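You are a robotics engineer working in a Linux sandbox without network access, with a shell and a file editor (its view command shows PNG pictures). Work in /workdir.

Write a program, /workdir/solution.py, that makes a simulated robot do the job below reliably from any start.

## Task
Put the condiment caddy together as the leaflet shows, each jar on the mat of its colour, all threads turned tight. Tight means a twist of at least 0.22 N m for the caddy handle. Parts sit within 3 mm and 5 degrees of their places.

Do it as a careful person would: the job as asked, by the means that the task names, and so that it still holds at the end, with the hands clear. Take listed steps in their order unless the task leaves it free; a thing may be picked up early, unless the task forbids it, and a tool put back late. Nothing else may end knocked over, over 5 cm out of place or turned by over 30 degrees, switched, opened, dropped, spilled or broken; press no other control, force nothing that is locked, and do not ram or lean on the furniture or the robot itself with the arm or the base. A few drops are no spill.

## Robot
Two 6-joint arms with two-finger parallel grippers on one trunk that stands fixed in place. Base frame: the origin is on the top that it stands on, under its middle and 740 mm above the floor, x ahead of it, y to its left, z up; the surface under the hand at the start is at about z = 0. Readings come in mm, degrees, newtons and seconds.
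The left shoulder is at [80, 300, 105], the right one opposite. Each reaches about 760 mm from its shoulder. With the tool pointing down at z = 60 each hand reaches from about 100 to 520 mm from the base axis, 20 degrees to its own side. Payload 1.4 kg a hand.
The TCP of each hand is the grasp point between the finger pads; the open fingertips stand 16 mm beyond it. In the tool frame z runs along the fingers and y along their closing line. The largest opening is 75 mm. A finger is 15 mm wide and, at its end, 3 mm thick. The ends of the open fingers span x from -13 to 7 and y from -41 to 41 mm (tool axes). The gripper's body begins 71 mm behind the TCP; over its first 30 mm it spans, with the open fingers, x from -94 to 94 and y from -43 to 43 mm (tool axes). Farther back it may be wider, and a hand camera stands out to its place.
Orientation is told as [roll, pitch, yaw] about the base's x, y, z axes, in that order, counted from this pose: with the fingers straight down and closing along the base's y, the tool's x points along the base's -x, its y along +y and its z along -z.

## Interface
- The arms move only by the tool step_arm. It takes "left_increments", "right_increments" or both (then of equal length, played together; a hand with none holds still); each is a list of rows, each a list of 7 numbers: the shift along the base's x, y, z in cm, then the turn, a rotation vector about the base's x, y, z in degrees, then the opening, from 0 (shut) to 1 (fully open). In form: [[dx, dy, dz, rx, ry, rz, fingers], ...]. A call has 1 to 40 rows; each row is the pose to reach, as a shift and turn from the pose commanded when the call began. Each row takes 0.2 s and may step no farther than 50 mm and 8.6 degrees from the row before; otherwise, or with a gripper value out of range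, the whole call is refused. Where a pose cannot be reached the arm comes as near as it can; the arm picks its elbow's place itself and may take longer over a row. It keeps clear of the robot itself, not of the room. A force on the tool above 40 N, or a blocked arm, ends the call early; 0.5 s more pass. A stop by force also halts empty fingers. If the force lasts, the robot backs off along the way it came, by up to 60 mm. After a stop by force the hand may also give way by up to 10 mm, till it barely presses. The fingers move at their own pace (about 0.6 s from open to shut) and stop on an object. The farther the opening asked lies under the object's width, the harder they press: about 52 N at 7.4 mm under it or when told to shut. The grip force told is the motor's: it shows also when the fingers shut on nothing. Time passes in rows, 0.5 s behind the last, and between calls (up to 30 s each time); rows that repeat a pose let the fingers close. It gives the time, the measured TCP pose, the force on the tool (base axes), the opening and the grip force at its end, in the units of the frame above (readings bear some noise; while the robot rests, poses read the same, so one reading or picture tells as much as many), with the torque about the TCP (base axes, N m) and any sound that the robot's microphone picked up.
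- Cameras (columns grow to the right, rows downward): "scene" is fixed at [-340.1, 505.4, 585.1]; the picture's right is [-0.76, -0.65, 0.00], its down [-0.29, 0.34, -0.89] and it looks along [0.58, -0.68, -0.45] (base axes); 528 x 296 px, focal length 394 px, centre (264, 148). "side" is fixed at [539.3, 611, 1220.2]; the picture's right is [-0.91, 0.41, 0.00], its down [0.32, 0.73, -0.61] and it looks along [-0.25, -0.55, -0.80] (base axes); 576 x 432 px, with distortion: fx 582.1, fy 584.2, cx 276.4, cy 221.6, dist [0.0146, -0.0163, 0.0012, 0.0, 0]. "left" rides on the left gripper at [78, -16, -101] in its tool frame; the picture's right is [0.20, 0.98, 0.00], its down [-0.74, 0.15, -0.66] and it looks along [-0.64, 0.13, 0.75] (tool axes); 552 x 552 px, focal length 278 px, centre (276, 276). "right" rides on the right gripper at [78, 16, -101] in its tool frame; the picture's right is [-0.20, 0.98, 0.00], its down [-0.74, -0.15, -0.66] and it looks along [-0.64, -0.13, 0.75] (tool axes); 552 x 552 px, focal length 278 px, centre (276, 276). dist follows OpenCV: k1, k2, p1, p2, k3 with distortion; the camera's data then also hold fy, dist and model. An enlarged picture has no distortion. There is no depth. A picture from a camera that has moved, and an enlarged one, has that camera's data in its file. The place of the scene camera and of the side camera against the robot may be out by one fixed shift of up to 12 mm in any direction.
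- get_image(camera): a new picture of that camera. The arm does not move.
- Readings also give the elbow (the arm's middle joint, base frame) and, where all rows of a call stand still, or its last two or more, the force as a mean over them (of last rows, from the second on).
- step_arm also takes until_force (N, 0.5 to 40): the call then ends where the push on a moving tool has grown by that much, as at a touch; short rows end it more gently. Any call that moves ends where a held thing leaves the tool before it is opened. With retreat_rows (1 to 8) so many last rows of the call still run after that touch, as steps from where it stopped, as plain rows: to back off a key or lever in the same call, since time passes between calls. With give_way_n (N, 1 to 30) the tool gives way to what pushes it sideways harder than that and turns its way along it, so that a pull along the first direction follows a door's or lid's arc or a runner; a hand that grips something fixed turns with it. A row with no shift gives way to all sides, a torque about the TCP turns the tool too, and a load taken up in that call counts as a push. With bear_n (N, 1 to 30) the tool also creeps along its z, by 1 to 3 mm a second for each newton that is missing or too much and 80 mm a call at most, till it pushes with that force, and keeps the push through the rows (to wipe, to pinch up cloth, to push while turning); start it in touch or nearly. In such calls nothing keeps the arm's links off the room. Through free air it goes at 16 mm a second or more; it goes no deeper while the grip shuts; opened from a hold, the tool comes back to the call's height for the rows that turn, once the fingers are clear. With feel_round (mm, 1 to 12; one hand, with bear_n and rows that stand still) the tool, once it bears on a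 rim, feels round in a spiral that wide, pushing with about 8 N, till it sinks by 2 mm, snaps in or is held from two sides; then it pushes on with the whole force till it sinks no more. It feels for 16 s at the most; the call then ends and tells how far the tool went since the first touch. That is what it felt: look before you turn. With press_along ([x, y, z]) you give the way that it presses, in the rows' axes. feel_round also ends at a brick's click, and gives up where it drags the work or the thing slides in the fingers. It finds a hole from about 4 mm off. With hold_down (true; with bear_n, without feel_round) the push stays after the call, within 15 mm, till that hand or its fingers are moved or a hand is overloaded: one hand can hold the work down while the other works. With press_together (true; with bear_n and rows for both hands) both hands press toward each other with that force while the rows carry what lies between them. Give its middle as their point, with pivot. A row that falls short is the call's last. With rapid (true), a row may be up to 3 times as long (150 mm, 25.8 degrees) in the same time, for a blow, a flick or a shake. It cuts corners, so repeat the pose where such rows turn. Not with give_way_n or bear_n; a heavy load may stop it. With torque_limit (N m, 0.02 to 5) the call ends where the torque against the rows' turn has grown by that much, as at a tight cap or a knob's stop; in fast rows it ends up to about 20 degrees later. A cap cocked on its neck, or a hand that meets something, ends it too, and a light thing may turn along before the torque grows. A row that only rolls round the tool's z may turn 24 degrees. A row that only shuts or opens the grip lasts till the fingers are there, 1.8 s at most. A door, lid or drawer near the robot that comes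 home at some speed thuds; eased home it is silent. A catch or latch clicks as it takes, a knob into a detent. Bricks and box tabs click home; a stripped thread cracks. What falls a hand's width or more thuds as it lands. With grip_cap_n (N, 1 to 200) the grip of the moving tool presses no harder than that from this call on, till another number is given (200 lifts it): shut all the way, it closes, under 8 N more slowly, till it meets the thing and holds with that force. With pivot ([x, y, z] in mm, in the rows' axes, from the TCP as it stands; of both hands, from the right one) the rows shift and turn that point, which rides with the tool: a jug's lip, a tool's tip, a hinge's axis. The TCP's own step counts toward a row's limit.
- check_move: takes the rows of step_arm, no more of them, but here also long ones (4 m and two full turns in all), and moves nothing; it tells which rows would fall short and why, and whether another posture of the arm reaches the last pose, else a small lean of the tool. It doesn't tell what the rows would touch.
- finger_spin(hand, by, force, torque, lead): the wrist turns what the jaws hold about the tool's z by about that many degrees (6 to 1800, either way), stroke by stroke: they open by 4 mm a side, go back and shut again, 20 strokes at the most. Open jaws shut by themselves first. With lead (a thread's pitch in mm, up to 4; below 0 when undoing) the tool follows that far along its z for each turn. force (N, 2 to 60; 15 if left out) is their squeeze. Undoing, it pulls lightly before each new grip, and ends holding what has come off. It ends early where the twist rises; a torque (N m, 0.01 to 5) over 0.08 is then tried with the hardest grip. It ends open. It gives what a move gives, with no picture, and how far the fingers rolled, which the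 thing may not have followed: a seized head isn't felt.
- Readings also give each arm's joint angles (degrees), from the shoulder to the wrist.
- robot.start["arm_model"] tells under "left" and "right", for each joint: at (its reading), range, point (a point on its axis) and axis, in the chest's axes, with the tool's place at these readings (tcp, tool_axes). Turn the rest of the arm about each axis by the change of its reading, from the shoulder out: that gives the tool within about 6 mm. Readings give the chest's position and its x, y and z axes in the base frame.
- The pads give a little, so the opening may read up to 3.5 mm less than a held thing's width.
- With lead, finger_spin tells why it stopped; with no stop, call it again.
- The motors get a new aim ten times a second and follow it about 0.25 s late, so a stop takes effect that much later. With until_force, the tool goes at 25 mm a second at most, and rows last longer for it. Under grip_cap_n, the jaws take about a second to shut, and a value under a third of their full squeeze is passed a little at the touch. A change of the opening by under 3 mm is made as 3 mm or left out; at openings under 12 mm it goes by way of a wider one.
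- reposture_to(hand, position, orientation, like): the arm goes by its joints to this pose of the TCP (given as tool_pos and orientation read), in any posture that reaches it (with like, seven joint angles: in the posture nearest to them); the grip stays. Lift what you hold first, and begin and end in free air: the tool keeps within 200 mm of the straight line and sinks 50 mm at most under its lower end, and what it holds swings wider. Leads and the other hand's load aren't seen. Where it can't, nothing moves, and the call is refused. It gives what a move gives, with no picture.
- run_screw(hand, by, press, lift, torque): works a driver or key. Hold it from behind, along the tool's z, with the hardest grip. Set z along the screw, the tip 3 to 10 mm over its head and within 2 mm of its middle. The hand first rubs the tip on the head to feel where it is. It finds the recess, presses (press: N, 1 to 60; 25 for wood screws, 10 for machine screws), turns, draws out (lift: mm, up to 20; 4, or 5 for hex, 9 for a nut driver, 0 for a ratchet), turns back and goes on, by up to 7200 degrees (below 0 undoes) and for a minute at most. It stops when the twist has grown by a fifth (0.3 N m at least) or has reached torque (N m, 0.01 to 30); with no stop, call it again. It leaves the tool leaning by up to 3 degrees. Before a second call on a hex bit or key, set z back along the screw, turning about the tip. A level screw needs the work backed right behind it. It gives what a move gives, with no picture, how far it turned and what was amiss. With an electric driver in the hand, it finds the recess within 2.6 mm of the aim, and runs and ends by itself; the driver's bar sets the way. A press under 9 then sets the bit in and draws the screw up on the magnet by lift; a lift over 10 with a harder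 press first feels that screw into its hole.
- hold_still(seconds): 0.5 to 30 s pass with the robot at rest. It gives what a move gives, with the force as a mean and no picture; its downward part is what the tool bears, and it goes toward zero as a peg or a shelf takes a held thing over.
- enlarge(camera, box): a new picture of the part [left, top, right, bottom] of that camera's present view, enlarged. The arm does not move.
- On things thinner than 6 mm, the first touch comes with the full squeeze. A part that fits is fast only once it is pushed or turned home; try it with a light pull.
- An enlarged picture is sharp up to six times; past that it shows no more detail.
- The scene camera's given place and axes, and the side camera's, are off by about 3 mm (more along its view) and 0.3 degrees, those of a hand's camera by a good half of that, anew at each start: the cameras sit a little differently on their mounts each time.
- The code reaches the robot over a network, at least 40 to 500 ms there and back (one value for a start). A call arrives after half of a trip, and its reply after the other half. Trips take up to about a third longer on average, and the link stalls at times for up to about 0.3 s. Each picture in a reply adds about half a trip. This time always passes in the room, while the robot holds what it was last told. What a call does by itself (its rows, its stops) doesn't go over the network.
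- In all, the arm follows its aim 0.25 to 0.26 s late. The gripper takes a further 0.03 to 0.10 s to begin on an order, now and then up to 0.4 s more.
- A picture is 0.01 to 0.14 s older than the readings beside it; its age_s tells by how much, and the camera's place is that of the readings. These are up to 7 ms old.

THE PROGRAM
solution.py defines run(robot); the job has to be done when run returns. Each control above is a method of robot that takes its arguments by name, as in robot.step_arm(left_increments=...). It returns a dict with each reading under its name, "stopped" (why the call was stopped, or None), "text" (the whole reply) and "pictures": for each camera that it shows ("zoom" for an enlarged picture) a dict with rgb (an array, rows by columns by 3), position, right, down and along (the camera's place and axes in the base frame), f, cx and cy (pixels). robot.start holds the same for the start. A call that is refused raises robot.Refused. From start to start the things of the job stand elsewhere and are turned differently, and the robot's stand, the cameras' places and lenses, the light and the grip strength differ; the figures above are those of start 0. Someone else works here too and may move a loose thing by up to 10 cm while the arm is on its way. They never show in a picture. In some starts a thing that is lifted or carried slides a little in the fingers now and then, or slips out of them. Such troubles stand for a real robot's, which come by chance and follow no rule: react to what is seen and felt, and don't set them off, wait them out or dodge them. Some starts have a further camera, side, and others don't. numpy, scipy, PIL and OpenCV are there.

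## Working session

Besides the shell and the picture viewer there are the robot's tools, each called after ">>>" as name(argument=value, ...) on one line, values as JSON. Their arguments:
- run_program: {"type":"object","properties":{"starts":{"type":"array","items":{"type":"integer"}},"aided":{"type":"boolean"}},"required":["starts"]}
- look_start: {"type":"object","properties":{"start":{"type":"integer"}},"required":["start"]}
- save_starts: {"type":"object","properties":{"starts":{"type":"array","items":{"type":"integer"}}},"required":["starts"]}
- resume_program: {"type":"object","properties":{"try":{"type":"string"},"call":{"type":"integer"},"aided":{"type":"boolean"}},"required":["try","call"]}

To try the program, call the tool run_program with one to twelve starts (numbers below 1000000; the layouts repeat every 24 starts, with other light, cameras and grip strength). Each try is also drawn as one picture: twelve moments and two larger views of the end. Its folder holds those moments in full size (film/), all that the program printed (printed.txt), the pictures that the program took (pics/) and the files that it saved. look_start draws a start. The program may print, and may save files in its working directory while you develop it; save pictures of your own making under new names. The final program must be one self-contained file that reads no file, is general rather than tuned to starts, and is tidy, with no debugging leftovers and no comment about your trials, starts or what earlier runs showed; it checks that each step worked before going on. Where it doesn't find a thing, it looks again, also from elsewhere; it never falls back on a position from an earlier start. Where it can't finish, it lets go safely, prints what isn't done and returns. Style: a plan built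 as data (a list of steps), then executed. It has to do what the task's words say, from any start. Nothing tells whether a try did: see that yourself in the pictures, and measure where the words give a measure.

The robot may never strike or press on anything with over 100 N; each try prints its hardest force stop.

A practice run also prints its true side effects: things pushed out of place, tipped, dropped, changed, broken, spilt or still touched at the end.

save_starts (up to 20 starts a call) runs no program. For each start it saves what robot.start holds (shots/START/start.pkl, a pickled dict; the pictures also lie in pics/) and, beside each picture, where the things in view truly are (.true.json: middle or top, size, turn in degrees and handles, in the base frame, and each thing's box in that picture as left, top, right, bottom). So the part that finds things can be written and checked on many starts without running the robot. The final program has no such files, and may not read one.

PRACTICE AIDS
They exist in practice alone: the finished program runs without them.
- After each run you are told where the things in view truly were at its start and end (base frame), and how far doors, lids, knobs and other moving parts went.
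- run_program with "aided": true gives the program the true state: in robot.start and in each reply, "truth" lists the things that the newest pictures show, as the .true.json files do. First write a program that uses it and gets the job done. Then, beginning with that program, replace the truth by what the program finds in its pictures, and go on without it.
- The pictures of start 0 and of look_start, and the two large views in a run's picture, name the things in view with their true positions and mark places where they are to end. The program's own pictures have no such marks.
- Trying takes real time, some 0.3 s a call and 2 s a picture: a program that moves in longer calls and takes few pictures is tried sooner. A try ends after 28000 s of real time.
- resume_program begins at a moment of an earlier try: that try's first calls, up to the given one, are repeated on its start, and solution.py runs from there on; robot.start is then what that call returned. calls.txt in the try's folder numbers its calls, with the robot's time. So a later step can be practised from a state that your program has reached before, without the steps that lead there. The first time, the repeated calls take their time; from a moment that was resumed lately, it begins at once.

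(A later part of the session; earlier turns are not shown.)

```bash
cd /workdir; cat src/c_vision* src/d_arm*
```

```text
# ---------------------------------------------------------------- pictures

def tone(rgb):
    """Brightness (played down) and two colour ratios, which shadows leave alone."""
    red, green, blue = np.moveaxis(np.log(np.asarray(rgb, np.float32) + 5), -1, 0)
    return np.stack([0.25 * green, 1.5 * (red - green), green - blue], -1)


def evened(tones):
    """Take the light's strength and cast out of a picture, going by the bare table in it."""
    small = cv2.resize(tones, None, fx=0.125, fy=0.125, interpolation=cv2.INTER_AREA) - tone(TABLE)
    weights = np.exp(-np.square(small[..., 1:] / 0.1).sum(-1, keepdims=True))
    sums = np.dstack([small * weights, weights])
    sums = cv2.GaussianBlur(sums, (0, 0), 3) + 0.03 * sums.mean((0, 1))
    return tones - cv2.resize(sums[..., :3] / (sums[..., 3:] + 1e-4), tones.shape[1::-1])


def sample(image, pixels):
    """An image's values at a table of (column, row) places."""
    return cv2.remap(image, (pixels - 0.5).astype(np.float32), None, cv2.INTER_LINEAR, borderMode=cv2.BORDER_REPLICATE)


def trace(pieces, eye, rays):
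    """For each ray the number of the first piece that it meets (-1: none), and how far off that is."""
    first, depth = np.full(len(rays), -1), np.full(len(rays), np.inf)
    for number, (pose, solid) in enumerate(pieces):
        met = solid.hit((eye - pose[:3, 3]) @ pose[:3, :3], rays @ pose[:3, :3])
        first[met < depth] = number
        depth = np.minimum(depth, met)
    return first, depth


@dataclass
class Outline:
    """Points on a thing's edges (in its frame), their outward directions in a picture and the change of tone there."""
    points: np.ndarray
    normals: np.ndarray
    contrast: np.ndarray
    owners: np.ndarray
    share: float


class View:
    """A hand camera's picture, with the posture that it was taken in."""

    def __init__(self, arm, picture):
        self.arm, self.q = arm, arm.q
        axes, _, mirror = np.linalg.svd(np.array([picture["right"], picture["down"], picture["along"]], float).T)
        given = shift(picture["position"])
        given[:3, :3] = axes @ mirror
        self.mount = inverse(arm.reading) @ given
        self.focal, self.centre = picture["f"], np.array([picture["cx"], picture["cy"]])
        self.rgb = cv2.GaussianBlur(np.ascontiguousarray(picture["rgb"], np.uint8), (0, 0), 0.6)
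        self.tone = evened(tone(cv2.GaussianBlur(self.rgb.astype(np.float32), (0, 0), 0.7)))
        self.clear = np.zeros(self.rgb.shape[:2], np.uint8)
        self.clear[4:-4, 4:-4] = 1
        self.camera = self.mount
        for solid in hand_solids(round(arm.width), arm.side)[:-1]:
            hull = cv2.convexHull(self.pixels(solid.corners).astype(np.int32))
            cv2.fillConvexPoly(self.clear, hull, 0)
            cv2.polylines(self.clear, [hull], True, 0, 7)
        self.camera = self.camera_with(arm.errors)

    def camera_with(self, errors):
        return true_tool(self.arm.side, errors, self.q) @ self.mount @ nudge(errors[14:])

    def local(self, points):
        return (points - self.camera[:3, 3]) @ self.camera[:3, :3]

    def pixels(self, points):
        local = self.local(points)
        return self.centre + self.focal * local[..., :2] / np.maximum(local[..., 2:], 20)

    def rays(self, pixels):
        return unit(np.c_[(pixels - self.centre) / self.focal, np.ones(len(pixels))]) @ self.camera[:3, :3].T

    def shows(self, points):
        return (sample(self.clear, self.pixels(points)[None])[0] > 0) & (self.local(points)[:, 2] > 20)

    def outline(self, thing, others=(), spacing=3.0):
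        """The edges of a thing that this picture should show."""
        pieces = [piece for each in (thing, *others) for piece in each.pieces() if piece[1].colour]
        points, normals, owners = [], [], []
        for number, solid in enumerate(solid for _, solid in thing.pieces() if solid.colour):
            flat = self.pixels(carried(thing.pose, solid.corners)).astype(np.float32)
            loops = [(solid.corners[cv2.convexHull(flat, returnPoints=False)[:, 0]], 1)]
            loops += [(circle(radius, z, at), -1) for *at, radius in solid.bores for z in solid.corners[[0, -1], 2]]
            for loop, outward in loops:
                loop = np.r_[loop, loop[:1]]
                flat = self.pixels(carried(thing.pose, loop))
                runs = np.diff(flat, axis=0)
                way = np.r_[0, np.cumsum(np.linalg.norm(runs, axis=1) + 1e-6)]
                count = int(np.clip(way[-1] / spacing, 8, 100))
                marks = (np.arange(count) + 0.5) * way[-1] / count
                outward *= np.sign(cv2.contourArea(flat.astype(np.float32), True))
                points.append(np.array([np.interp(marks, way, column) for column in loop.T]).T)
                normals.append(unit(runs[np.searchsorted(way, marks) - 1])[:, ::-1] * (outward, -outward))
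                owners += [number] * count
        points, normals = np.concatenate(points), np.concatenate(normals)
        places = carried(thing.pose, points)
        pixels, eye = self.pixels(places), self.camera[:3, 3]
        inner, _ = trace(pieces, eye, self.rays(pixels - 0.7 * normals))
        outer, depth = trace(pieces, eye, self.rays(pixels + 1.5 * normals))
        tones = tone([solid.colour for _, solid in pieces] + [TABLE])
        contrast = tones[inner] - tones[outer]
        kept = ((inner == owners) & (depth > np.linalg.norm(places - eye, axis=1) - 5)
                & (np.linalg.norm(contrast, axis=1) > 0.12))
        shown = kept & self.shows(places)
        return Outline(points[shown], normals[shown], contrast[shown], inner[shown], shown.sum() / max(kept.sum(), 1))

    def response(self, outline, pixels, reach=1.5):
        """How well the change of tone at these places (..., point, 2) agrees with an outline's, from 0 to 1."""
        change = sample(self.tone, pixels - reach * outline.normals) - sample(self.tone, pixels + reach * outline.normals)
        along = (change * unit(outline.contrast)).sum(-1)
        return along / (np.abs(along) + 0.35 * np.linalg.norm(outline.contrast, axis=1))

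    def edges(self, outline, pose, reach):
        """The edge nearest each point of an outline: where it is, and how clearly it shows."""
        pixels = self.pixels(carried(pose, outline.points))
        offsets = np.arange(-reach, reach + 0.1, 0.5)
        response = self.response(outline, pixels + offsets[:, None, None] * outline.normals)
        best = np.argmax(response * (1 - 0.25 * (offsets[:, None] / reach) ** 2), axis=0)
        pixels = pixels + offsets[best, None] * outline.normals
        offsets = np.arange(-2, 2.1, 0.5)
        profile = sample(self.rgb, pixels + offsets[:, None, None] * outline.normals).astype(float)
        slope = np.maximum((np.diff(profile, axis=0) * unit(profile[-1] - profile[0])).sum(-1), 1e-3) ** 2
        pixels = pixels + ((offsets[1:] - 0.25) @ slope / slope.sum(0))[:, None] * outline.normals
        return pixels, np.clip((response.max(0) - 0.2) / 0.3, 0, 1)


# ---------------------------------------------------------------- fitting a thing to pictures

ON_TABLE = np.array([20, 20, 1.0, 0.3, 0.3, 10])
ASKEW = np.array([20, 20, 8, 12, 12, 10])
ANYHOW = np.array([40, 40, 40, 6, 6, 10])
EDGE_ERROR, SWELL = 1.5, 0.7
FREEDOMS = ("x", "y", "z", "roll", "pitch", "yaw")


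@dataclass
class Fit:
    pose: np.ndarray
    quality: float
    information: np.ndarray


def fit(views, thing, others=(), spread=ON_TABLE, reaches=(5, 3, 2), frame=None):
    """Move a thing's model onto its edges.  It may differ by about `spread` from its pose, in the axes of `frame`.

    All edges together may lie about SWELL pixels outside the outline without that moving the model.
    """
    frame = shift(thing.pose[:3, 3]) if frame is None else frame
    pose = thing.pose
    prior = np.diag(1.0 / np.square(spread))
    if thing.kind.spin == ROUND:
        axis = pose[:3, 2] @ frame[:3, :3]
        prior[3:, 3:] += 100 * np.outer(axis, axis)
    swell = 0.0
    for reach in reaches:
        found = []
        for view in views:
            outline = view.outline(Thing(thing.kind, pose), others)
            if len(outline.points) >= 8:
                found.append((view, outline, *view.edges(outline, pose, reach)))
        if not found:
            return Fit(thing.pose, 0.0, prior)
        clearness = np.concatenate([each[3] for each in found])
        for scale in np.array([1, 0.7, 0.5, 0.4]) * reach:
            misses, slopes = map(np.concatenate, zip(*(edge_misses(*each[:3], pose, frame) for each in found)))
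            weights = clearness / (1 + ((misses - swell) / scale) ** 2) ** 2 / EDGE_ERROR ** 2
            shares = weights / (weights.sum() + SWELL ** -2)
            weighted = (slopes - shares @ slopes) * weights[:, None]
            information = weighted.T @ slopes + prior
            moved = as_six(inverse(frame) @ pose @ inverse(thing.pose) @ frame)
            step = np.linalg.solve(information, misses @ weighted - prior @ moved)
            swell = np.clip(shares @ (misses - slopes @ step), -SWELL, SWELL)
            pose = frame @ nudge(moved + step) @ inverse(frame) @ thing.pose
    return Fit(pose, float(np.mean(clearness * (np.abs(misses - swell) < 1.3))), information)


def edge_misses(view, outline, edges, pose, frame):
    """How far (px) the edges lie outside the outline, and how the outline follows a shift and turn in a frame."""
    places = carried(pose, outline.points)
    local = view.local(places)
    outward = np.c_[outline.normals, -(outline.normals * local[:, :2]).sum(1) / local[:, 2]]
    outward = view.focal * outward / local[:, 2:] @ view.camera[:3, :3].T @ frame[:3, :3]
    levers = carried(inverse(frame), places)
    return (((edges - view.pixels(places)) * outline.normals).sum(1),
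            np.c_[outward, np.radians(np.cross(levers, outward))])


def moves_over(**spans):
    """All shifts and turns that some values for x, y, z, roll, pitch and yaw make up."""
    return np.array(list(itertools.product(*(spans.get(name, [0]) for name in FREEDOMS))), float)


def scan(views, thing, others, frame, moves, reach=1.5):
    """How well a thing's outline agrees with pictures at best, and at which pose, among shifts and turns in a frame."""
    poses = frame @ np.array([nudge(move) for move in moves]) @ inverse(frame) @ thing.pose
    agreement = -3e-3 * np.linalg.norm(moves, axis=1)
    for view in views:
        outline = view.outline(thing, others, 4.0)
        if len(outline.points):
            places = outline.points @ poses[:, :3, :3].transpose(0, 2, 1) + poses[:, None, :3, 3]
            agreement += view.response(outline, view.pixels(places), reach).mean(1) / len(views)
    return agreement.max(), poses[agreement.argmax()]


def refit(view, thing, others, spread, frame, scans):
    """Fit a thing where it is thought to be, or farther off if one of some scans clearly shows it better there."""
    best = fit([view], thing, others, spread, (3, 2), frame)
    for spans in scans:
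        if best.quality < 0.85:
            _, guess = scan([view], Thing(thing.kind, best.pose), others, frame, moves_over(**spans))
            far = fit([view], Thing(thing.kind, guess), others, spread, (3, 2), frame)
            best = far if far.quality > best.quality + 0.12 else best
    return best


# ---------------------------------------------------------------- searching the table

TABLE_AREA = np.array([[-20.0, -860.0], [700.0, 860.0]])


def plan_view(views, level, cell, known):
    """The tones that the pictures show on a level plane, with the known things taken out; NaN where none shows it."""
    above = [carried(pose, solid.corners) for thing in known for pose, solid in thing.pieces()]
    above = [np.maximum(corners, (-np.inf, -np.inf, level)) for corners in above if corners[:, 2].max() > level - 2]
    xs, ys = (np.arange(low, high, cell) for low, high in TABLE_AREA.T)
    places = np.stack(np.meshgrid(xs, ys, [level], indexing="ij"), -1)[:, :, 0]
    layers = []
    for view in views:
        pixels, clear = view.pixels(places), view.clear.copy()
        for corners in above:
            if view.local(corners)[:, 2].max() > 20:
                cv2.fillConvexPoly(clear, cv2.convexHull(view.pixels(corners).astype(np.int32)), 0)
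        steep = unit(view.camera[:3, 3] - places)[..., 2] > 0.55
        shown = (sample(clear, pixels) > 0) & steep & (view.local(places)[..., 2] > 20)
        layers.append(np.where(shown[..., None], sample(view.tone, pixels), np.nan))
    layers = np.sort(layers, axis=0)
    count = np.isfinite(layers).sum(0, keepdims=True)
    plan = (np.take_along_axis(layers, (count - 1) // 2, 0) + np.take_along_axis(layers, count // 2, 0))[0] / 2
    for corners in above:
        cells = ((corners[:, :2] - TABLE_AREA[0]) / cell).round().astype(np.int32)
        cv2.fillConvexPoly(plan, cv2.convexHull(cells[:, ::-1]), tone(TABLE).tolist())
    return plan


@functools.lru_cache(None)
def stencils(kind, level, cell):
    """For each resting pose of a kind: where its colours, and the table around it, lie as seen from above."""
    size = max(np.linalg.norm(carried(kind.rests[level][0], solid.corners)[:, :2], axis=1).max() for solid in kind.solids)
    ticks = np.arange(-(size // cell) - 5, size // cell + 6) * cell
    rays = unit(np.array([(x, y, -2e4) for x in ticks for y in ticks]))
    result = []
    for rest in kind.rests[level]:
        pieces = [piece for piece in Thing(kind, rest).pieces() if piece[1].colour]
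        first = trace(pieces, 2e4 * Z, rays)[0].reshape(len(ticks), -1)
        masks = {TABLE: cv2.dilate(np.float32(first >= 0), np.ones((9, 9))) * (first < 0)}
        for number, (_, solid) in enumerate(pieces):
            masks[solid.colour] = masks.get(solid.colour, 0) + np.float32(first == number)
        masks = {colour: mask / math.sqrt(mask.sum()) for colour, mask in masks.items() if mask.sum() >= 6}
        total = sum(mask.sum() for mask in masks.values())
        result.append({colour: mask / total for colour, mask in masks.items()})
    return result


def sightings(views, kind, level, known, floor=0.0, least=0.3):
    """The poses that a kind of thing may have on a floor, as seen from above; the likeliest first."""
    cell = 6.0 if kind in (BASE, LEAFLET) else 3.0
    plan = plan_view(views, floor + level, cell, known)
    margin = len(stencils(kind, level, cell)[0][TABLE]) // 2
    size = [fft.next_fast_len(length + margin, True) for length in plan.shape[:2]]
    likeness = {}
    for colour in set().union(*stencils(kind, level, cell)) - {TABLE}:
        misfit = np.square(plan - tone(colour)).sum(-1) / max(np.square(tone(colour) - tone(TABLE)).sum(), 0.06)
        likeness[colour] = np.clip(1 - misfit, 0, 1)
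    likeness[TABLE] = 0.6 * (1 - np.max(list(likeness.values()), axis=0))
    spectra = {colour: fft.rfft2(np.nan_to_num(each, nan=0.2), size) for colour, each in likeness.items()}
    scores = np.array([fft.irfft2(sum(spectra[colour] * fft.rfft2(mask[::-1, ::-1], size) for colour, mask in masks.items()),
                                  size)[margin:, margin:] for masks in stencils(kind, level, cell)])
    best = scores.max(0)
    spacing = max(24, 0.5 * margin * cell)
    while best.max() > least:
        row, column = np.unravel_index(best.argmax(), best.shape)
        x, y = TABLE_AREA[0] + cell * np.array([row, column])
        yield shift(x, y, floor) @ kind.rests[level][scores[:, row, column].argmax()]
        cv2.circle(best, (int(column), int(row)), int(spacing / cell), 0, -1)


# ---------------------------------------------------------------- one arm with its camera

FRICTION_LAG = np.array([0.2, 0.2, 0.26, 0.26, 0.14, 0.14])
GENTLE, BEARING = 12.0, 5.0
SHORT, STICKING = 3.5, 8.0
EMPTY = 2.5


class Arm:
    """Poses that go in and out are true ones; joints are as the motors read them."""

    def __init__(self, robot, name):
        self.robot, self.name, self.side = robot, name, SIDES[name]
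        self.errors = ERROR_MEAN.copy()
        self.drag = np.zeros(6)
        self.load = None
        self.hold = np.eye(4)
        self.failures = []
        self.read(robot.start)
        self.opening = self.width

    def read(self, reply):
        roll, pitch, yaw = reply[self.name + "_orientation"]
        self.reading = (shift(reply[self.name + "_tool_pos"]) @ turn(Z, yaw) @ turn(Y, pitch) @ turn(X, roll)
                        @ FINGERS_DOWN)
        q = backward(self.side, self.reading)
        self.q = self.q if q is None else q
        self.width = reply[self.name + "_grip_width"]
        self.force = np.array(reply[self.name + "_contact_force"])
        self.torque = np.array(reply[self.name + "_wrist_torque"])
        if self.load:
            self.load.pose = self.tool @ self.hold

    def tool_at(self, q):
        return true_tool(self.side, self.errors, q)

    @property
    def tool(self):
        return self.tool_at(self.q)

    def solve(self, T, margin=1.0):
        """Joints that bring the tool to a pose, or None if they are not within their ranges."""
        q = backward(self.side, inverse(foot_error(self.side, self.errors)) @ T)
        if q is None:
            return None
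        q = q - joint_errors(self.errors, q)
        return q if slack(q) > margin else None

    def solve_leaning(self, T, most=30, margin=2.0):
        """Like solve, but the fingers may lean away from the arm's foot, which lets the hand go higher."""
        away = heading(T[:3, 3] - T[:3, :3] @ WRIST_TO_TCP - arm_root(self.side))
        leaning = np.r_[0, 0, 0, -turn(Z, away)[:3, 1]]
        for extra in range(0, most + 1, 2):
            q = self.solve(stepped(T, extra * leaning), margin)
            if q is not None:
                return q
        return None

    def play(self, joints, openings=None, **options):
        """Run through postures, one a row.  Returns whether a stop that was asked for has ended that early."""
        openings = [self.opening] * len(joints) if openings is None else openings
        origin, drag, aims = self.reading, self.drag, []
        for before, q in zip([self.q, *joints], joints):
            drag = np.clip(drag + 0.7 * (q - before), -FRICTION_LAG, FRICTION_LAG)
            aims.append(q + drag - self.drag)
        self.drag = drag
        for first in range(0, len(joints), 40):
            poses = [forward(self.side, q) for q in aims[first:first + 40]]
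            rows = [[*(step_between(origin, T) * [0.1, 0.1, 0.1, 1, 1, 1]).tolist(), float(opening) / FULL_OPENING]
                    for T, opening in zip(poses, openings[first:])]
            try:
                reply = self.robot.step_arm(**{self.name + "_increments": rows}, **options)
            except self.robot.Refused as refusal:
                raise Trouble(f"the {self.name} arm refused a move: {refusal}")
            self.read(reply)
            self.opening = rows[-1][6] * FULL_OPENING
            if reply["stopped"] and options:
                return True
            if reply["stopped"]:
                raise Trouble(f"the {self.name} arm was stopped: {reply['stopped']}")
            origin = poses[-1]
        return False

    def sweep(self, postures, pace=40.0, **options):
        """Go through postures, easing in and out, at up to pace mm a row."""
        way = np.array([self.q, *postures])
        fine = np.concatenate([way[:1]] + [np.linspace(a, b, 9)[1:] for a, b in zip(way, way[1:])])
        poses = [forward(self.side, q) for q in fine]
        steps = np.array([step_between(A, B) for A, B in zip(poses, poses[1:])])
        rows = np.maximum(np.linalg.norm(steps[:, :3], axis=1) / pace, np.linalg.norm(steps[:, 3:], axis=1) / 7.5)
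        rows = np.r_[0, np.cumsum(rows + 1e-6)]
        k = np.arange(1, math.ceil(rows[-1]) + 3)
        marks = np.cumsum(np.minimum(np.minimum(k, k[::-1]), 3))
        marks = marks * rows[-1] / marks[-1]
        return self.play(np.array([np.interp(marks, rows, joint) for joint in fine.T]).T, **options)

    def through(self, poses):
        """The postures for some poses, leaning a little where there is no other way."""
        postures = [self.solve_leaning(T, 8, 0.3) for T in poses]
        if any(q is None for q in postures):
            raise Trouble(f"the {self.name} arm cannot reach a pose on its way")
        return postures

    def slide(self, goal, pace=12.0, **options):
        return self.sweep(self.through(line(self.tool, goal, 4)), pace, **options)

    def held_down(self):
        """Try the thing in the hand with a light pull."""
        height = self.tool[2, 3]
        self.slide(raised(self.tool, 12), 4)
        return self.tool[2, 3] < height + 3

    def glide(self, poses):
        """Go through those of some poses that can be reached, leaning where need be."""
        postures = [q for q in map(self.solve_leaning, poses) if q is not None]
        if postures:
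            self.sweep(postures, 15)

    def rise(self, height):
        self.glide([raised(self.tool, part) for part in np.linspace(0, height, 5)[1:]])

    def lower(self, goal, press=0.0):
        """Go down to a pose, and aim `press` below it.  Returns how far short of the pose the tool stays."""
        for _ in range(2):
            touched = self.slide(raised(goal, -press), 5, until_force=GENTLE)
            short = self.tool[2, 3] - goal[2, 3]
            if touched or self.force[2] > BEARING or not SHORT < short < STICKING:
                break
        return short

    def settle(self, goal, within=0.7):
        """Correct what the joints' friction leaves over."""
        for _ in range(4):
            if np.linalg.norm(step_between(self.tool, goal)[:3] * [1, 1, 0.4]) < within:
                return
            self.play(self.through([goal]) * 2)

    def grip(self, opening):
        self.play([self.q] * 2, [min(opening, FULL_OPENING)] * 2)
        self.drag = self.drag / 2

    def look(self):
        return View(self, self.robot.get_image(camera=self.name)["pictures"][self.name])
```

```bash
cd /workdir; cat src/e_survey* src/g_bench*
```

```text
# ---------------------------------------------------------------- calibration

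def base_in(view, guess=None):
    """The base as a single picture shows it, or None.  Without a guess the whole picture is searched."""
    for pose in itertools.islice(sightings([view], BASE, BASE_TOP, [], least=0.42), 1) if guess is None else [guess]:
        result = fit([view], Thing(BASE, pose), spread=ANYHOW, reaches=(12, 8, 5, 3, 2), frame=pose @ shift(0, 0, BASE_TOP))
        if result.quality > 0.6 and view.outline(Thing(BASE, result.pose)).share > 0.35:
            return result
    return None


def calibrate(arms, records):
    """Choose the arms' errors so that all pictures put the base in one place, and return that place.

    A record is a view, the base's top as its camera sees it, and the weights of that measurement.
    """
    count = len(ERROR_MEAN)

    def errors_of(arm, values):
        return ERROR_MEAN + ERROR_SPREAD * values[count * arms.index(arm):][:count]

    def misses(values):
        top = inverse(standing(*values[-3:-1], BASE_TOP, values[-1]))
        seen = [weights @ as_six(top @ view.camera_with(errors_of(view.arm, values)) @ relative)
                for view, relative, weights in records]
        at_home = [step_between(forward(arm.side, HOME), true_tool(arm.side, errors_of(arm, values), HOME))[:3] / 4
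                   for arm in arms]
        return np.r_[values[:-3], np.ravel(at_home), np.ravel([six / (1 + six @ six / 30) ** 0.25 for six in seen])]

    first = records[0][0].camera @ records[0][1]
    start = np.r_[np.ravel([(arm.errors - ERROR_MEAN) / ERROR_SPREAD for arm in arms]), first[:2, 3], heading(first[:, 0])]
    values = least_squares(misses, start, method="lm", ftol=1e-5).x
    for arm in arms:
        arm.errors = errors_of(arm, values)
    return standing(*values[-3:-1], 0, values[-1])


def base_record(view, result):
    scatter = np.linalg.inv(result.information) / 9 + np.diag([0.4, 0.4, 0.4, 0.1, 0.1, 0.1]) ** 2
    return (view, inverse(view.camera) @ result.pose @ shift(0, 0, BASE_TOP),
            np.linalg.inv(np.linalg.cholesky(scatter)))


# ---------------------------------------------------------------- finding the parts

POSSIBLE = 0.25
SCATTER = np.r_[np.zeros((1, 6)), np.random.default_rng(0).normal(size=(1200, 6)) * [12, 12, 10, 14, 14, 14]]


def best_views(views, thing, others, count):
    """The pictures that show a thing best."""
    corners = thing.corners()[::3]
    worth = [view.shows(corners).mean() ** 2 / np.linalg.norm(view.local(corners.mean(0))) for view in views]
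    ranked = [views[k] for k in np.argsort(worth)[::-1][:count + 2] if worth[k] > 0]
    return [view for view in ranked if len(view.outline(thing, others).points) >= 12][:count]


def in_hole(thing):
    return thing.kind is SPOON and lean(thing.pose) < 12


def leeway(thing):
    """By about how much a thing at rest may differ from the pose that it is thought to have."""
    return np.array([1, 1, 0.3, 1.5, 1.5, 0.3]) if in_hole(thing) else ON_TABLE


def overlapping(thing, others):
    """Whether a thing would be where another one is; sockets, holes and the hollow leaflet do not count."""
    def inside(a, b):
        points = np.concatenate([(solid.corners * 0.8 + solid.middle * 0.2)[::3] for solid in a.kind.solids]
                                + [[solid.middle for solid in a.kind.solids]])
        points = carried(inverse(b.pose) @ a.pose, points)
        return any(solid.distance(points).min() < -0.5 for solid in b.kind.solids)

    def lodged(a):
        return in_hole(a) or a.upright() and a.pose[2, 3] > 6

    return any(inside(thing, other) or inside(other, thing) for other in others
               if other.kind is thing.kind or not (lodged(thing) or lodged(other) or other.kind is LEAFLET))


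def plausible(thing, others):
    """Whether a thing could rest there: on the table or on something, and inside nothing."""
    if thing.underside() < -5 or overlapping(thing, others):
        return False
    return thing.underside() < 5 or Obstacles(others).distance(carried(thing.pose, skin_of(tuple(thing.kind.solids)))) < 5


def homed_in(views, thing, others):
    """The best pose round a thing's, however it leans and points, picked from ever closer scatters of poses."""
    angles = (0,) if thing.upright() else range(0, 360, 45 if thing.kind is LID else 180)
    trials = [Thing(thing.kind, swung(thing.pose, thing.middle(), angle)) for angle in angles]
    for size, reach in ((1, 3.5), (0.7, 3), (0.4, 2.5), (0.2, 2)):
        scans = [scan(views, each, others, shift(each.middle()), size * SCATTER, reach) for each in trials]
        trials = [Thing(thing.kind, max(scans, key=lambda pair: pair[0])[1])]
    return fit(views, trials[0], others, ASKEW, frame=shift(trials[0].middle())).pose


def evidence(views, thing, others):
    """How clearly pictures show a thing, from 0 to 0.8.  Each of its materials has to show; what is hidden counts against it."""
    colours = [GLASS if thing.kind in JARS.values() else solid.colour for _, solid in thing.pieces() if solid.colour]
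    shown, expected = collections.Counter(), collections.Counter()
    for view in views:
        seen = Thing(thing.kind, fit([view], thing, others, np.minimum(leeway(thing), 1.5), (3, 2)).pose)
        outline = view.outline(seen, others)
        for owner in view.outline(seen).owners:
            expected[colours[owner]] += 0.25
        if len(outline.points):
            edges, clearness = view.edges(outline, seen.pose, 2)
            near = np.linalg.norm(edges - view.pixels(carried(seen.pose, outline.points)), axis=1) < 1.6
            for owner, mark in zip(outline.owners, clearness * near):
                shown[colours[owner]] += mark
                expected[colours[owner]] += 1
    shares = [(shown[colour] + 0.5) / (count + 2) for colour, count in expected.items()]
    return float(np.prod(shares) ** (1 / len(shares))) if shares else 0.0


def rightly_filled(views, jar):
    """Whether the middle of a jar's contents looks more like its own colour than like another jar's or the table's."""
    points = carried(jar.pose, np.r_[circle(12, 52, count=8), circle(12, 40, count=8)])
    seen = np.median(np.concatenate([sample(view.tone, view.pixels(points)[None])[0] for view in views]), axis=0)
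    colours = {None: TABLE, **{JARS[name]: colour for name, colour in CONTENTS.items()}}
    return jar.kind is min(colours, key=lambda kind: np.linalg.norm(tone(colours[kind]) - seen))


def mouth_first(views, jar):
    """A lying jar's contents look the same from both ends; its mouth is where the empty glass glints."""
    def glint(pose):
        glass = carried(pose, np.concatenate([circle(25, z, count=48) for z in range(60, 72, 2)]))
        marks = []
        for view in views:
            free = view.shows(glass) & (trace(jar.pieces()[:1], view.camera[:3, 3], unit(glass - view.camera[:3, 3]))[0] < 0)
            marks += list(np.abs(sample(cv2.Laplacian(view.tone[..., 0], cv2.CV_32F), view.pixels(glass)[None]))[0, free])
        return np.mean(marks or [0])

    return max(jar.pose, jar.pose @ shift(0, 0, 58) @ turn(X, 180), key=glint)


def examined(views, guess, others, askew):
    """A mark for a guess, and the thing as it fits the pictures: in the guessed attitude or, if askew, in any."""
    kind, views = guess.kind, best_views(views, guess, others, 5)
    jar, best = kind in JARS.values(), (0.0, guess)
    if not views or jar and not rightly_filled(views, guess):
        return best
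    poses = [fit(views, guess, others, leeway(guess), (40, 20, 10, 5, 3) if kind is LEAFLET else (6, 4, 3, 2)).pose]
    if askew and len(views) > 1 and not in_hole(guess) and not jar:
        poses.append(homed_in(views, guess, others))
    for thing in (Thing(kind, pose) for pose in poses):
        weight = len(views) / (len(views) + 0.3)
        if jar and not thing.upright():
            thing.pose, weight = mouth_first(views, thing), 0.85 * weight
        mark = weight * evidence(views, thing, others) if plausible(thing, others) else 0
        best = (mark, thing) if mark > best[0] * 1.1 else best
    return best


def candidates(views, guesses, known, askew=False):
    """The things that some guesses lead to, best first, each with its mark."""
    marked = [examined(views, guess, known, askew) for guess in guesses if not overlapping(guess, known)]
    return sorted((pair for pair in marked if pair[0] > POSSIBLE), key=lambda pair: -pair[0])


# ---------------------------------------------------------------- knowing where everything is

SURVEY = [(-65, 1), (-30, 1), (5, 1), (40, 1), (75, 1), (60, -1), (25, -1), (-10, -1), (-45, -1), (-75, -1)]
SURVEY_SHIFTS = (0, -12, 12)
CAMERA, SIGHT = np.array([78, 0, -101]), np.array([-0.35, 0, 0.93])
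ALL_ROUND = [(245, 0, 12), (240, 60, 8), (230, 105, 0), (280, 0, 30), (240, -60, 8), (230, -105, 0)]
CLOSE = [(240, 70, 5), (240, 0, 10), (240, -70, 5)]
WIDE = [(330, 95, 5), (330, 0, 0), (330, -95, 5), (330, -95, -20)]
STOCK = {LEAFLET: 1, PLATE: 1, RACK: 1, SPOON: 4, HANDLE: 1, LID: 4, **dict.fromkeys(JARS.values(), 1), PILLAR: 4}
FLOORS = (0, 12, BASE_TOP, 40, PLATE_SEAT + PLATE_TOP)
CLEARER = 0.1
STEADY = np.array([0.1, 0.6, 0.1, 0.7, 0.08, 3])
SLID = np.array([0.1, 0.6, 3, 0.7, 0.08, 3])
SWUNG = np.array([0.8, 0.6, 3, 0.7, 3, 3])


def parked(arm):
    return np.array([85.0 * arm.side, 25, 45, 84, 0, 0])


class Bench:
    """The two arms and the things on the table.  `caddy` lists the base and the parts that are on it."""

    def __init__(self, robot):
        self.arms = [Arm(robot, name) for name in SIDES]
        self.things = []
        self.caddy = []
        self.survey_shifts = itertools.cycle(SURVEY_SHIFTS)

    def other(self, arm):
        return self.arms[1 - self.arms.index(arm)]

    def others(self, thing):
        return [each for each in self.things if each is not thing]

    def loose(self):
        held = [arm.load for arm in self.arms]
        return [thing for thing in self.things if thing not in self.caddy + held and thing.kind is not LEAFLET]

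    def missing(self, kind):
        return STOCK[kind] - sum(thing.kind is kind for thing in self.things)

    def space(self, arm):
        return Space(arm, self.others(arm.load), self.other(arm), self.other(arm).q)

    def go(self, arm, posture):
        if posture is None:
            raise Trouble(f"the {arm.name} arm cannot reach its goal")
        arm.sweep(route(self.space(arm), posture), 30 if arm.load else 45)
        if math.dist(arm.tool[:3, 3], arm.tool_at(posture)[:3, 3]) > 25:
            raise Trouble(f"the {arm.name} arm has been held back")

    def park(self, arm):
        if np.abs(arm.q - parked(arm)).max() > 3:
            self.go(arm, parked(arm))

    # ------------------------------------------------------------ taking pictures

    def survey(self):
        """Pictures of the whole table from high above it, each time from slightly different places."""
        views, shift_by = [], next(self.survey_shifts)
        for arm in self.arms:
            self.park(self.other(arm))
            arm.opening = 0
            postures = [np.array([swing + shift_by, 5, 75, 84, 25 * way, -100.0 * way]) * [arm.side, 1, 1, 1, arm.side, arm.side]
                        for swing, way in SURVEY]
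            self.go(arm, postures[0])
            views.append(arm.look())
            for posture in postures[1:]:
                arm.sweep([posture], 45)
                views.append(arm.look())
        return views

    def glances(self, place, stances, arm=None):
        """Pictures of a place at some ranges, yaws and tilts; more slanted or a little beyond it where need be."""
        arm = arm or self.arms[int(place[1] < 0)]
        self.park(self.other(arm))
        arm.opening = 0
        space, views = self.space(arm), []
        outward = standing(*place, heading(place - arm_root(arm.side)))
        for span, yaw, tilt in stances:
            tool = tool_pose(0 * Z, yaw, tilt) @ shift(-CAMERA - span * SIGHT)
            for beyond, slant in itertools.product((0, 50, 100, 150), range(0, 46, 5)):
                posture = arm.solve(outward @ shift(beyond * X) @ turn(Y, -slant) @ tool, 2)
                if posture is not None and space.clearance(posture, 0)[0] > 20:
                    self.go(arm, posture)
                    views.append(arm.look())
                    break
        return views

    # ------------------------------------------------------------ finding things

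    def get_bearings(self):
        """Find the base and the tall things round it, calibrate both arms on the base from close by, and take stock."""
        def settle_base():
            self.caddy = [Thing(BASE, calibrate(self.arms, records))]
            self.things = list(self.caddy)
            for view in views:
                view.camera = view.camera_with(view.arm.errors)
            return self.caddy[0].pose

        for arm in self.arms:
            arm.opening = 0
            arm.rise(120)
            arm.sweep([parked(arm)])
        views, records = [], []
        for _ in SURVEY_SHIFTS:
            views = self.survey()
            records += [base_record(view, found) for view in views for found in [base_in(view)] if found]
            if len(records) >= 2:
                break
        else:
            raise Trouble("the base is nowhere to be seen")
        base = settle_base()
        self.add_missing(views, [LEAFLET, RACK, SPOON])
        for arm in self.arms[::-1]:
            close = self.glances(carried(base, BASE_TOP * Z), ALL_ROUND, arm)
            records += [base_record(view, found) for view in close for found in [base_in(view, base)] if found]
            views += close
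        settle_base()
        self.take_stock(views)

    def shown(self, views, thing, fixed=False):
        """How well pictures show a thing near its pose, which they correct unless it is fixed; 1 if it is out of sight."""
        others = self.others(thing)
        views = best_views(views, thing, others, 3)
        seen = thing if fixed else Thing(thing.kind, fit(views, thing, others, leeway(thing)).pose)
        quality = max((fit([view], seen, others, np.minimum(leeway(thing), 2), (3, 2)).quality for view in views), default=1)
        if quality > thing.kind.faint:
            self.move(thing, seen.pose)
        return quality

    def guesses(self, views, kind, hints):
        """Where a missing thing may be: on the table or in the rack and, if there are hints, there or on other things."""
        floors, levels = FLOORS if hints else [0], list(kind.rests)
        if kind in JARS.values():
            floors, levels = floors[::2], levels if hints else levels[:1]
        found = [Thing(kind, hint.pose) for hint in hints if hint.kind is kind]
        found += [Thing(kind, rack.pose @ hole) for rack in self.things if rack.kind is RACK and kind is SPOON
                  for hole in RACK_HOLES]
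        for floor, level in itertools.product(floors, levels):
            seen = (Thing(kind, pose) for pose in sightings(views, kind, level, self.things, floor))
            free = (thing for thing in seen if not overlapping(thing, self.things))
            found += itertools.islice(free, 4 if floor else 6 + self.missing(kind))
        return found

    def add_best(self, ranked):
        """Add the best candidate whose place is free.  Returns it with its mark and its rivals, in a list."""
        ranked[:] = [pair for pair in ranked if not overlapping(pair[1], self.things)]
        self.things += [thing for _, thing in ranked[:1]]
        return [(mark, thing, ranked) for mark, thing in ranked[:1]]

    def add_missing(self, views, kinds, hints=()):
        added = []
        for kind in filter(self.missing, kinds):
            ranked = candidates(views, self.guesses(views, kind, hints), self.things, bool(hints))
            for _ in range(self.missing(kind)):
                added += self.add_best(ranked)
        return added

    def look_for(self, views, hints):
        """Forget the things that have gone from their places, and add missing ones that show clearly, at once or
        from close by.  Returns the doubtful ones with their marks."""
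        gone = [thing for thing in self.loose() if self.shown(views, thing) < POSSIBLE]
        self.things = [thing for thing in self.things if thing not in gone]
        added, doubtful = self.add_missing(views, STOCK, hints), []
        for mark, thing, ranked in added:
            if thing.kind is LEAFLET or not hints and mark > thing.kind.sure:
                continue
            rivals = [thing] + [each for _, each in ranked if each is not thing and overlapping(each, [thing])][:2]
            close = self.glances(thing.middle(), CLOSE)
            self.things.remove(thing)
            mark, found = (candidates(views + close, rivals, self.things, bool(hints)) or [(0, thing)])[0]
            if mark > thing.kind.sure:
                self.things.append(found)
            else:
                doubtful.append((mark, found))
                ranked[:] = [pair for pair in ranked if not overlapping(pair[1], [thing])]
                added += self.add_best(ranked)
        return doubtful

    def take_stock(self, views, hints=()):
        """Look for what is missing in some pictures, then on the whole table; in the end the likeliest has to do."""
        doubtful = self.look_for(views, hints)
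        if any(map(self.missing, STOCK)):
            doubtful += self.look_for(self.survey(), hints)
        for mark, thing in sorted(doubtful, key=lambda pair: -pair[0]):
            if self.missing(thing.kind) and mark > POSSIBLE and not overlapping(thing, self.things):
                self.things.append(thing)

    def find_caddy(self, views):
        """Make sure of the caddy's place, and follow it if it has been pushed away."""
        top = self.guide(self.caddy[0])
        if self.shown(views, top) > top.kind.faint + CLEARER:
            return
        others, yaw = [thing for thing in self.things if thing not in self.caddy], heading(top.pose[:3, 0])
        for pose in itertools.islice(sightings(views, top.kind, min(top.kind.rests), others, top.pose[2, 3]), 3):
            found = fit(views, Thing(top.kind, pose), others, reaches=(8, 5, 3, 2))
            if found.quality > top.kind.faint + CLEARER:
                yaw += wrapped(heading(found.pose[:3, 0]) - yaw, top.kind.spin)
                return self.move(top, standing(*found.pose[:3, 3], yaw))

    def search(self, doubted, goal):
        """Find some things anew, starting where they were and where they were to go, and see what they have knocked off."""
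        hints, places = [*doubted, goal], []
        for hint in hints:
            if all(apart(hint.pose, place) > 120 for place in places):
                places.append(hint.pose)
        views = [view for place in places for view in self.glances(place[:3, 3] * (1, 1, 0) + 25 * Z, WIDE)]
        self.things = [thing for thing in self.things if thing not in doubted]
        self.find_caddy(views)
        self.take_stock(views, hints)
        exposed = (LID, SPOON) if self.guide(self.caddy[0]).kind is PLATE else (PILLAR,)
        knocked = [part for part in self.caddy if part.kind in exposed and self.shown(views, part, True) < part.kind.faint]
        if knocked:
            self.caddy = [part for part in self.caddy if part not in knocked]
            self.things = [thing for thing in self.things if thing not in knocked]
            self.take_stock(views, knocked)

    # ------------------------------------------------------------ keeping track of them

    def guide(self, support):
        """The part by which a support is best seen: the ring plate, once that covers the base."""
        return next((thing for thing in self.caddy if thing.kind is PLATE and support in self.caddy), support)

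    def move(self, thing, pose):
        """Note a new pose of a thing.  The caddy moves as a whole, and the rack with its spoons."""
        group = self.caddy if thing in self.caddy else [thing]
        if thing.kind is RACK:
            group += [spoon for spoon in filter(in_hole, self.loose()) if apart(spoon.pose, thing.pose) < 105]
        change = pose @ inverse(thing.pose)
        for each in group:
            each.pose = change @ each.pose

    def refresh(self, view, thing, span=10):
        """Correct a thing's pose by a picture."""
        spans = dict.fromkeys(("roll", "pitch") if in_hole(thing) else ("x", "y"), range(-span, span + 1))
        result = refit(view, thing, self.others(thing), leeway(thing), shift(thing.pose[:3, 3]), [spans])
        if result.quality < thing.kind.faint:
            raise Trouble(f"the {thing.kind.name} is not where it should be")
        self.move(thing, result.pose)

    def follow(self, view, support):
        """Correct a support's pose, if a picture shows enough of it."""
        guide = self.guide(support)
        if len(view.outline(guide, self.others(guide)).points) >= 25:
            self.refresh(view, guide)

    def locate(self, view, thing, span=10):
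        """Correct a loose thing's pose; first that of the rack, if it stands in it."""
        for rack in self.things:
            if rack.kind is RACK and in_hole(thing) and apart(thing.pose, rack.pose) < 105:
                self.follow(view, rack)
        self.refresh(view, thing, span)

    def refresh_hold(self, view, jolted):
        """See whether the thing in the hand has slid, or swung if it is heavy or has been jolted."""
        arm = view.arm
        if arm.width < EMPTY:
            raise Trouble(f"the {arm.load.kind.name} has slipped out of the hand")
        tool = arm.tool
        frame = standing(*tool[:3, 3], heading(tool[:3, 1]) - 90)
        swings = np.arange(-15, 15.1, 1.5)
        spread, scans = SLID, [dict(z=range(-27, 8))]
        if jolted or arm.load.kind in (PLATE, HANDLE):
            spread, scans = SWUNG, [dict(z=range(-27, 8), pitch=swings)]
        if arm.load.kind is PLATE:
            scans.insert(0, dict(z=range(-12, 4, 3), pitch=swings[7:14], yaw=swings))
        others = self.others(arm.load)
        steady = fit([view], arm.load, others, STEADY, (3, 2), frame)
        moved = refit(view, arm.load, others, spread, frame, scans)
        result = moved if moved.quality > steady.quality + 0.08 else steady
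        if result.quality > POSSIBLE:
            arm.hold, arm.load.pose = inverse(tool) @ result.pose, result.pose
```

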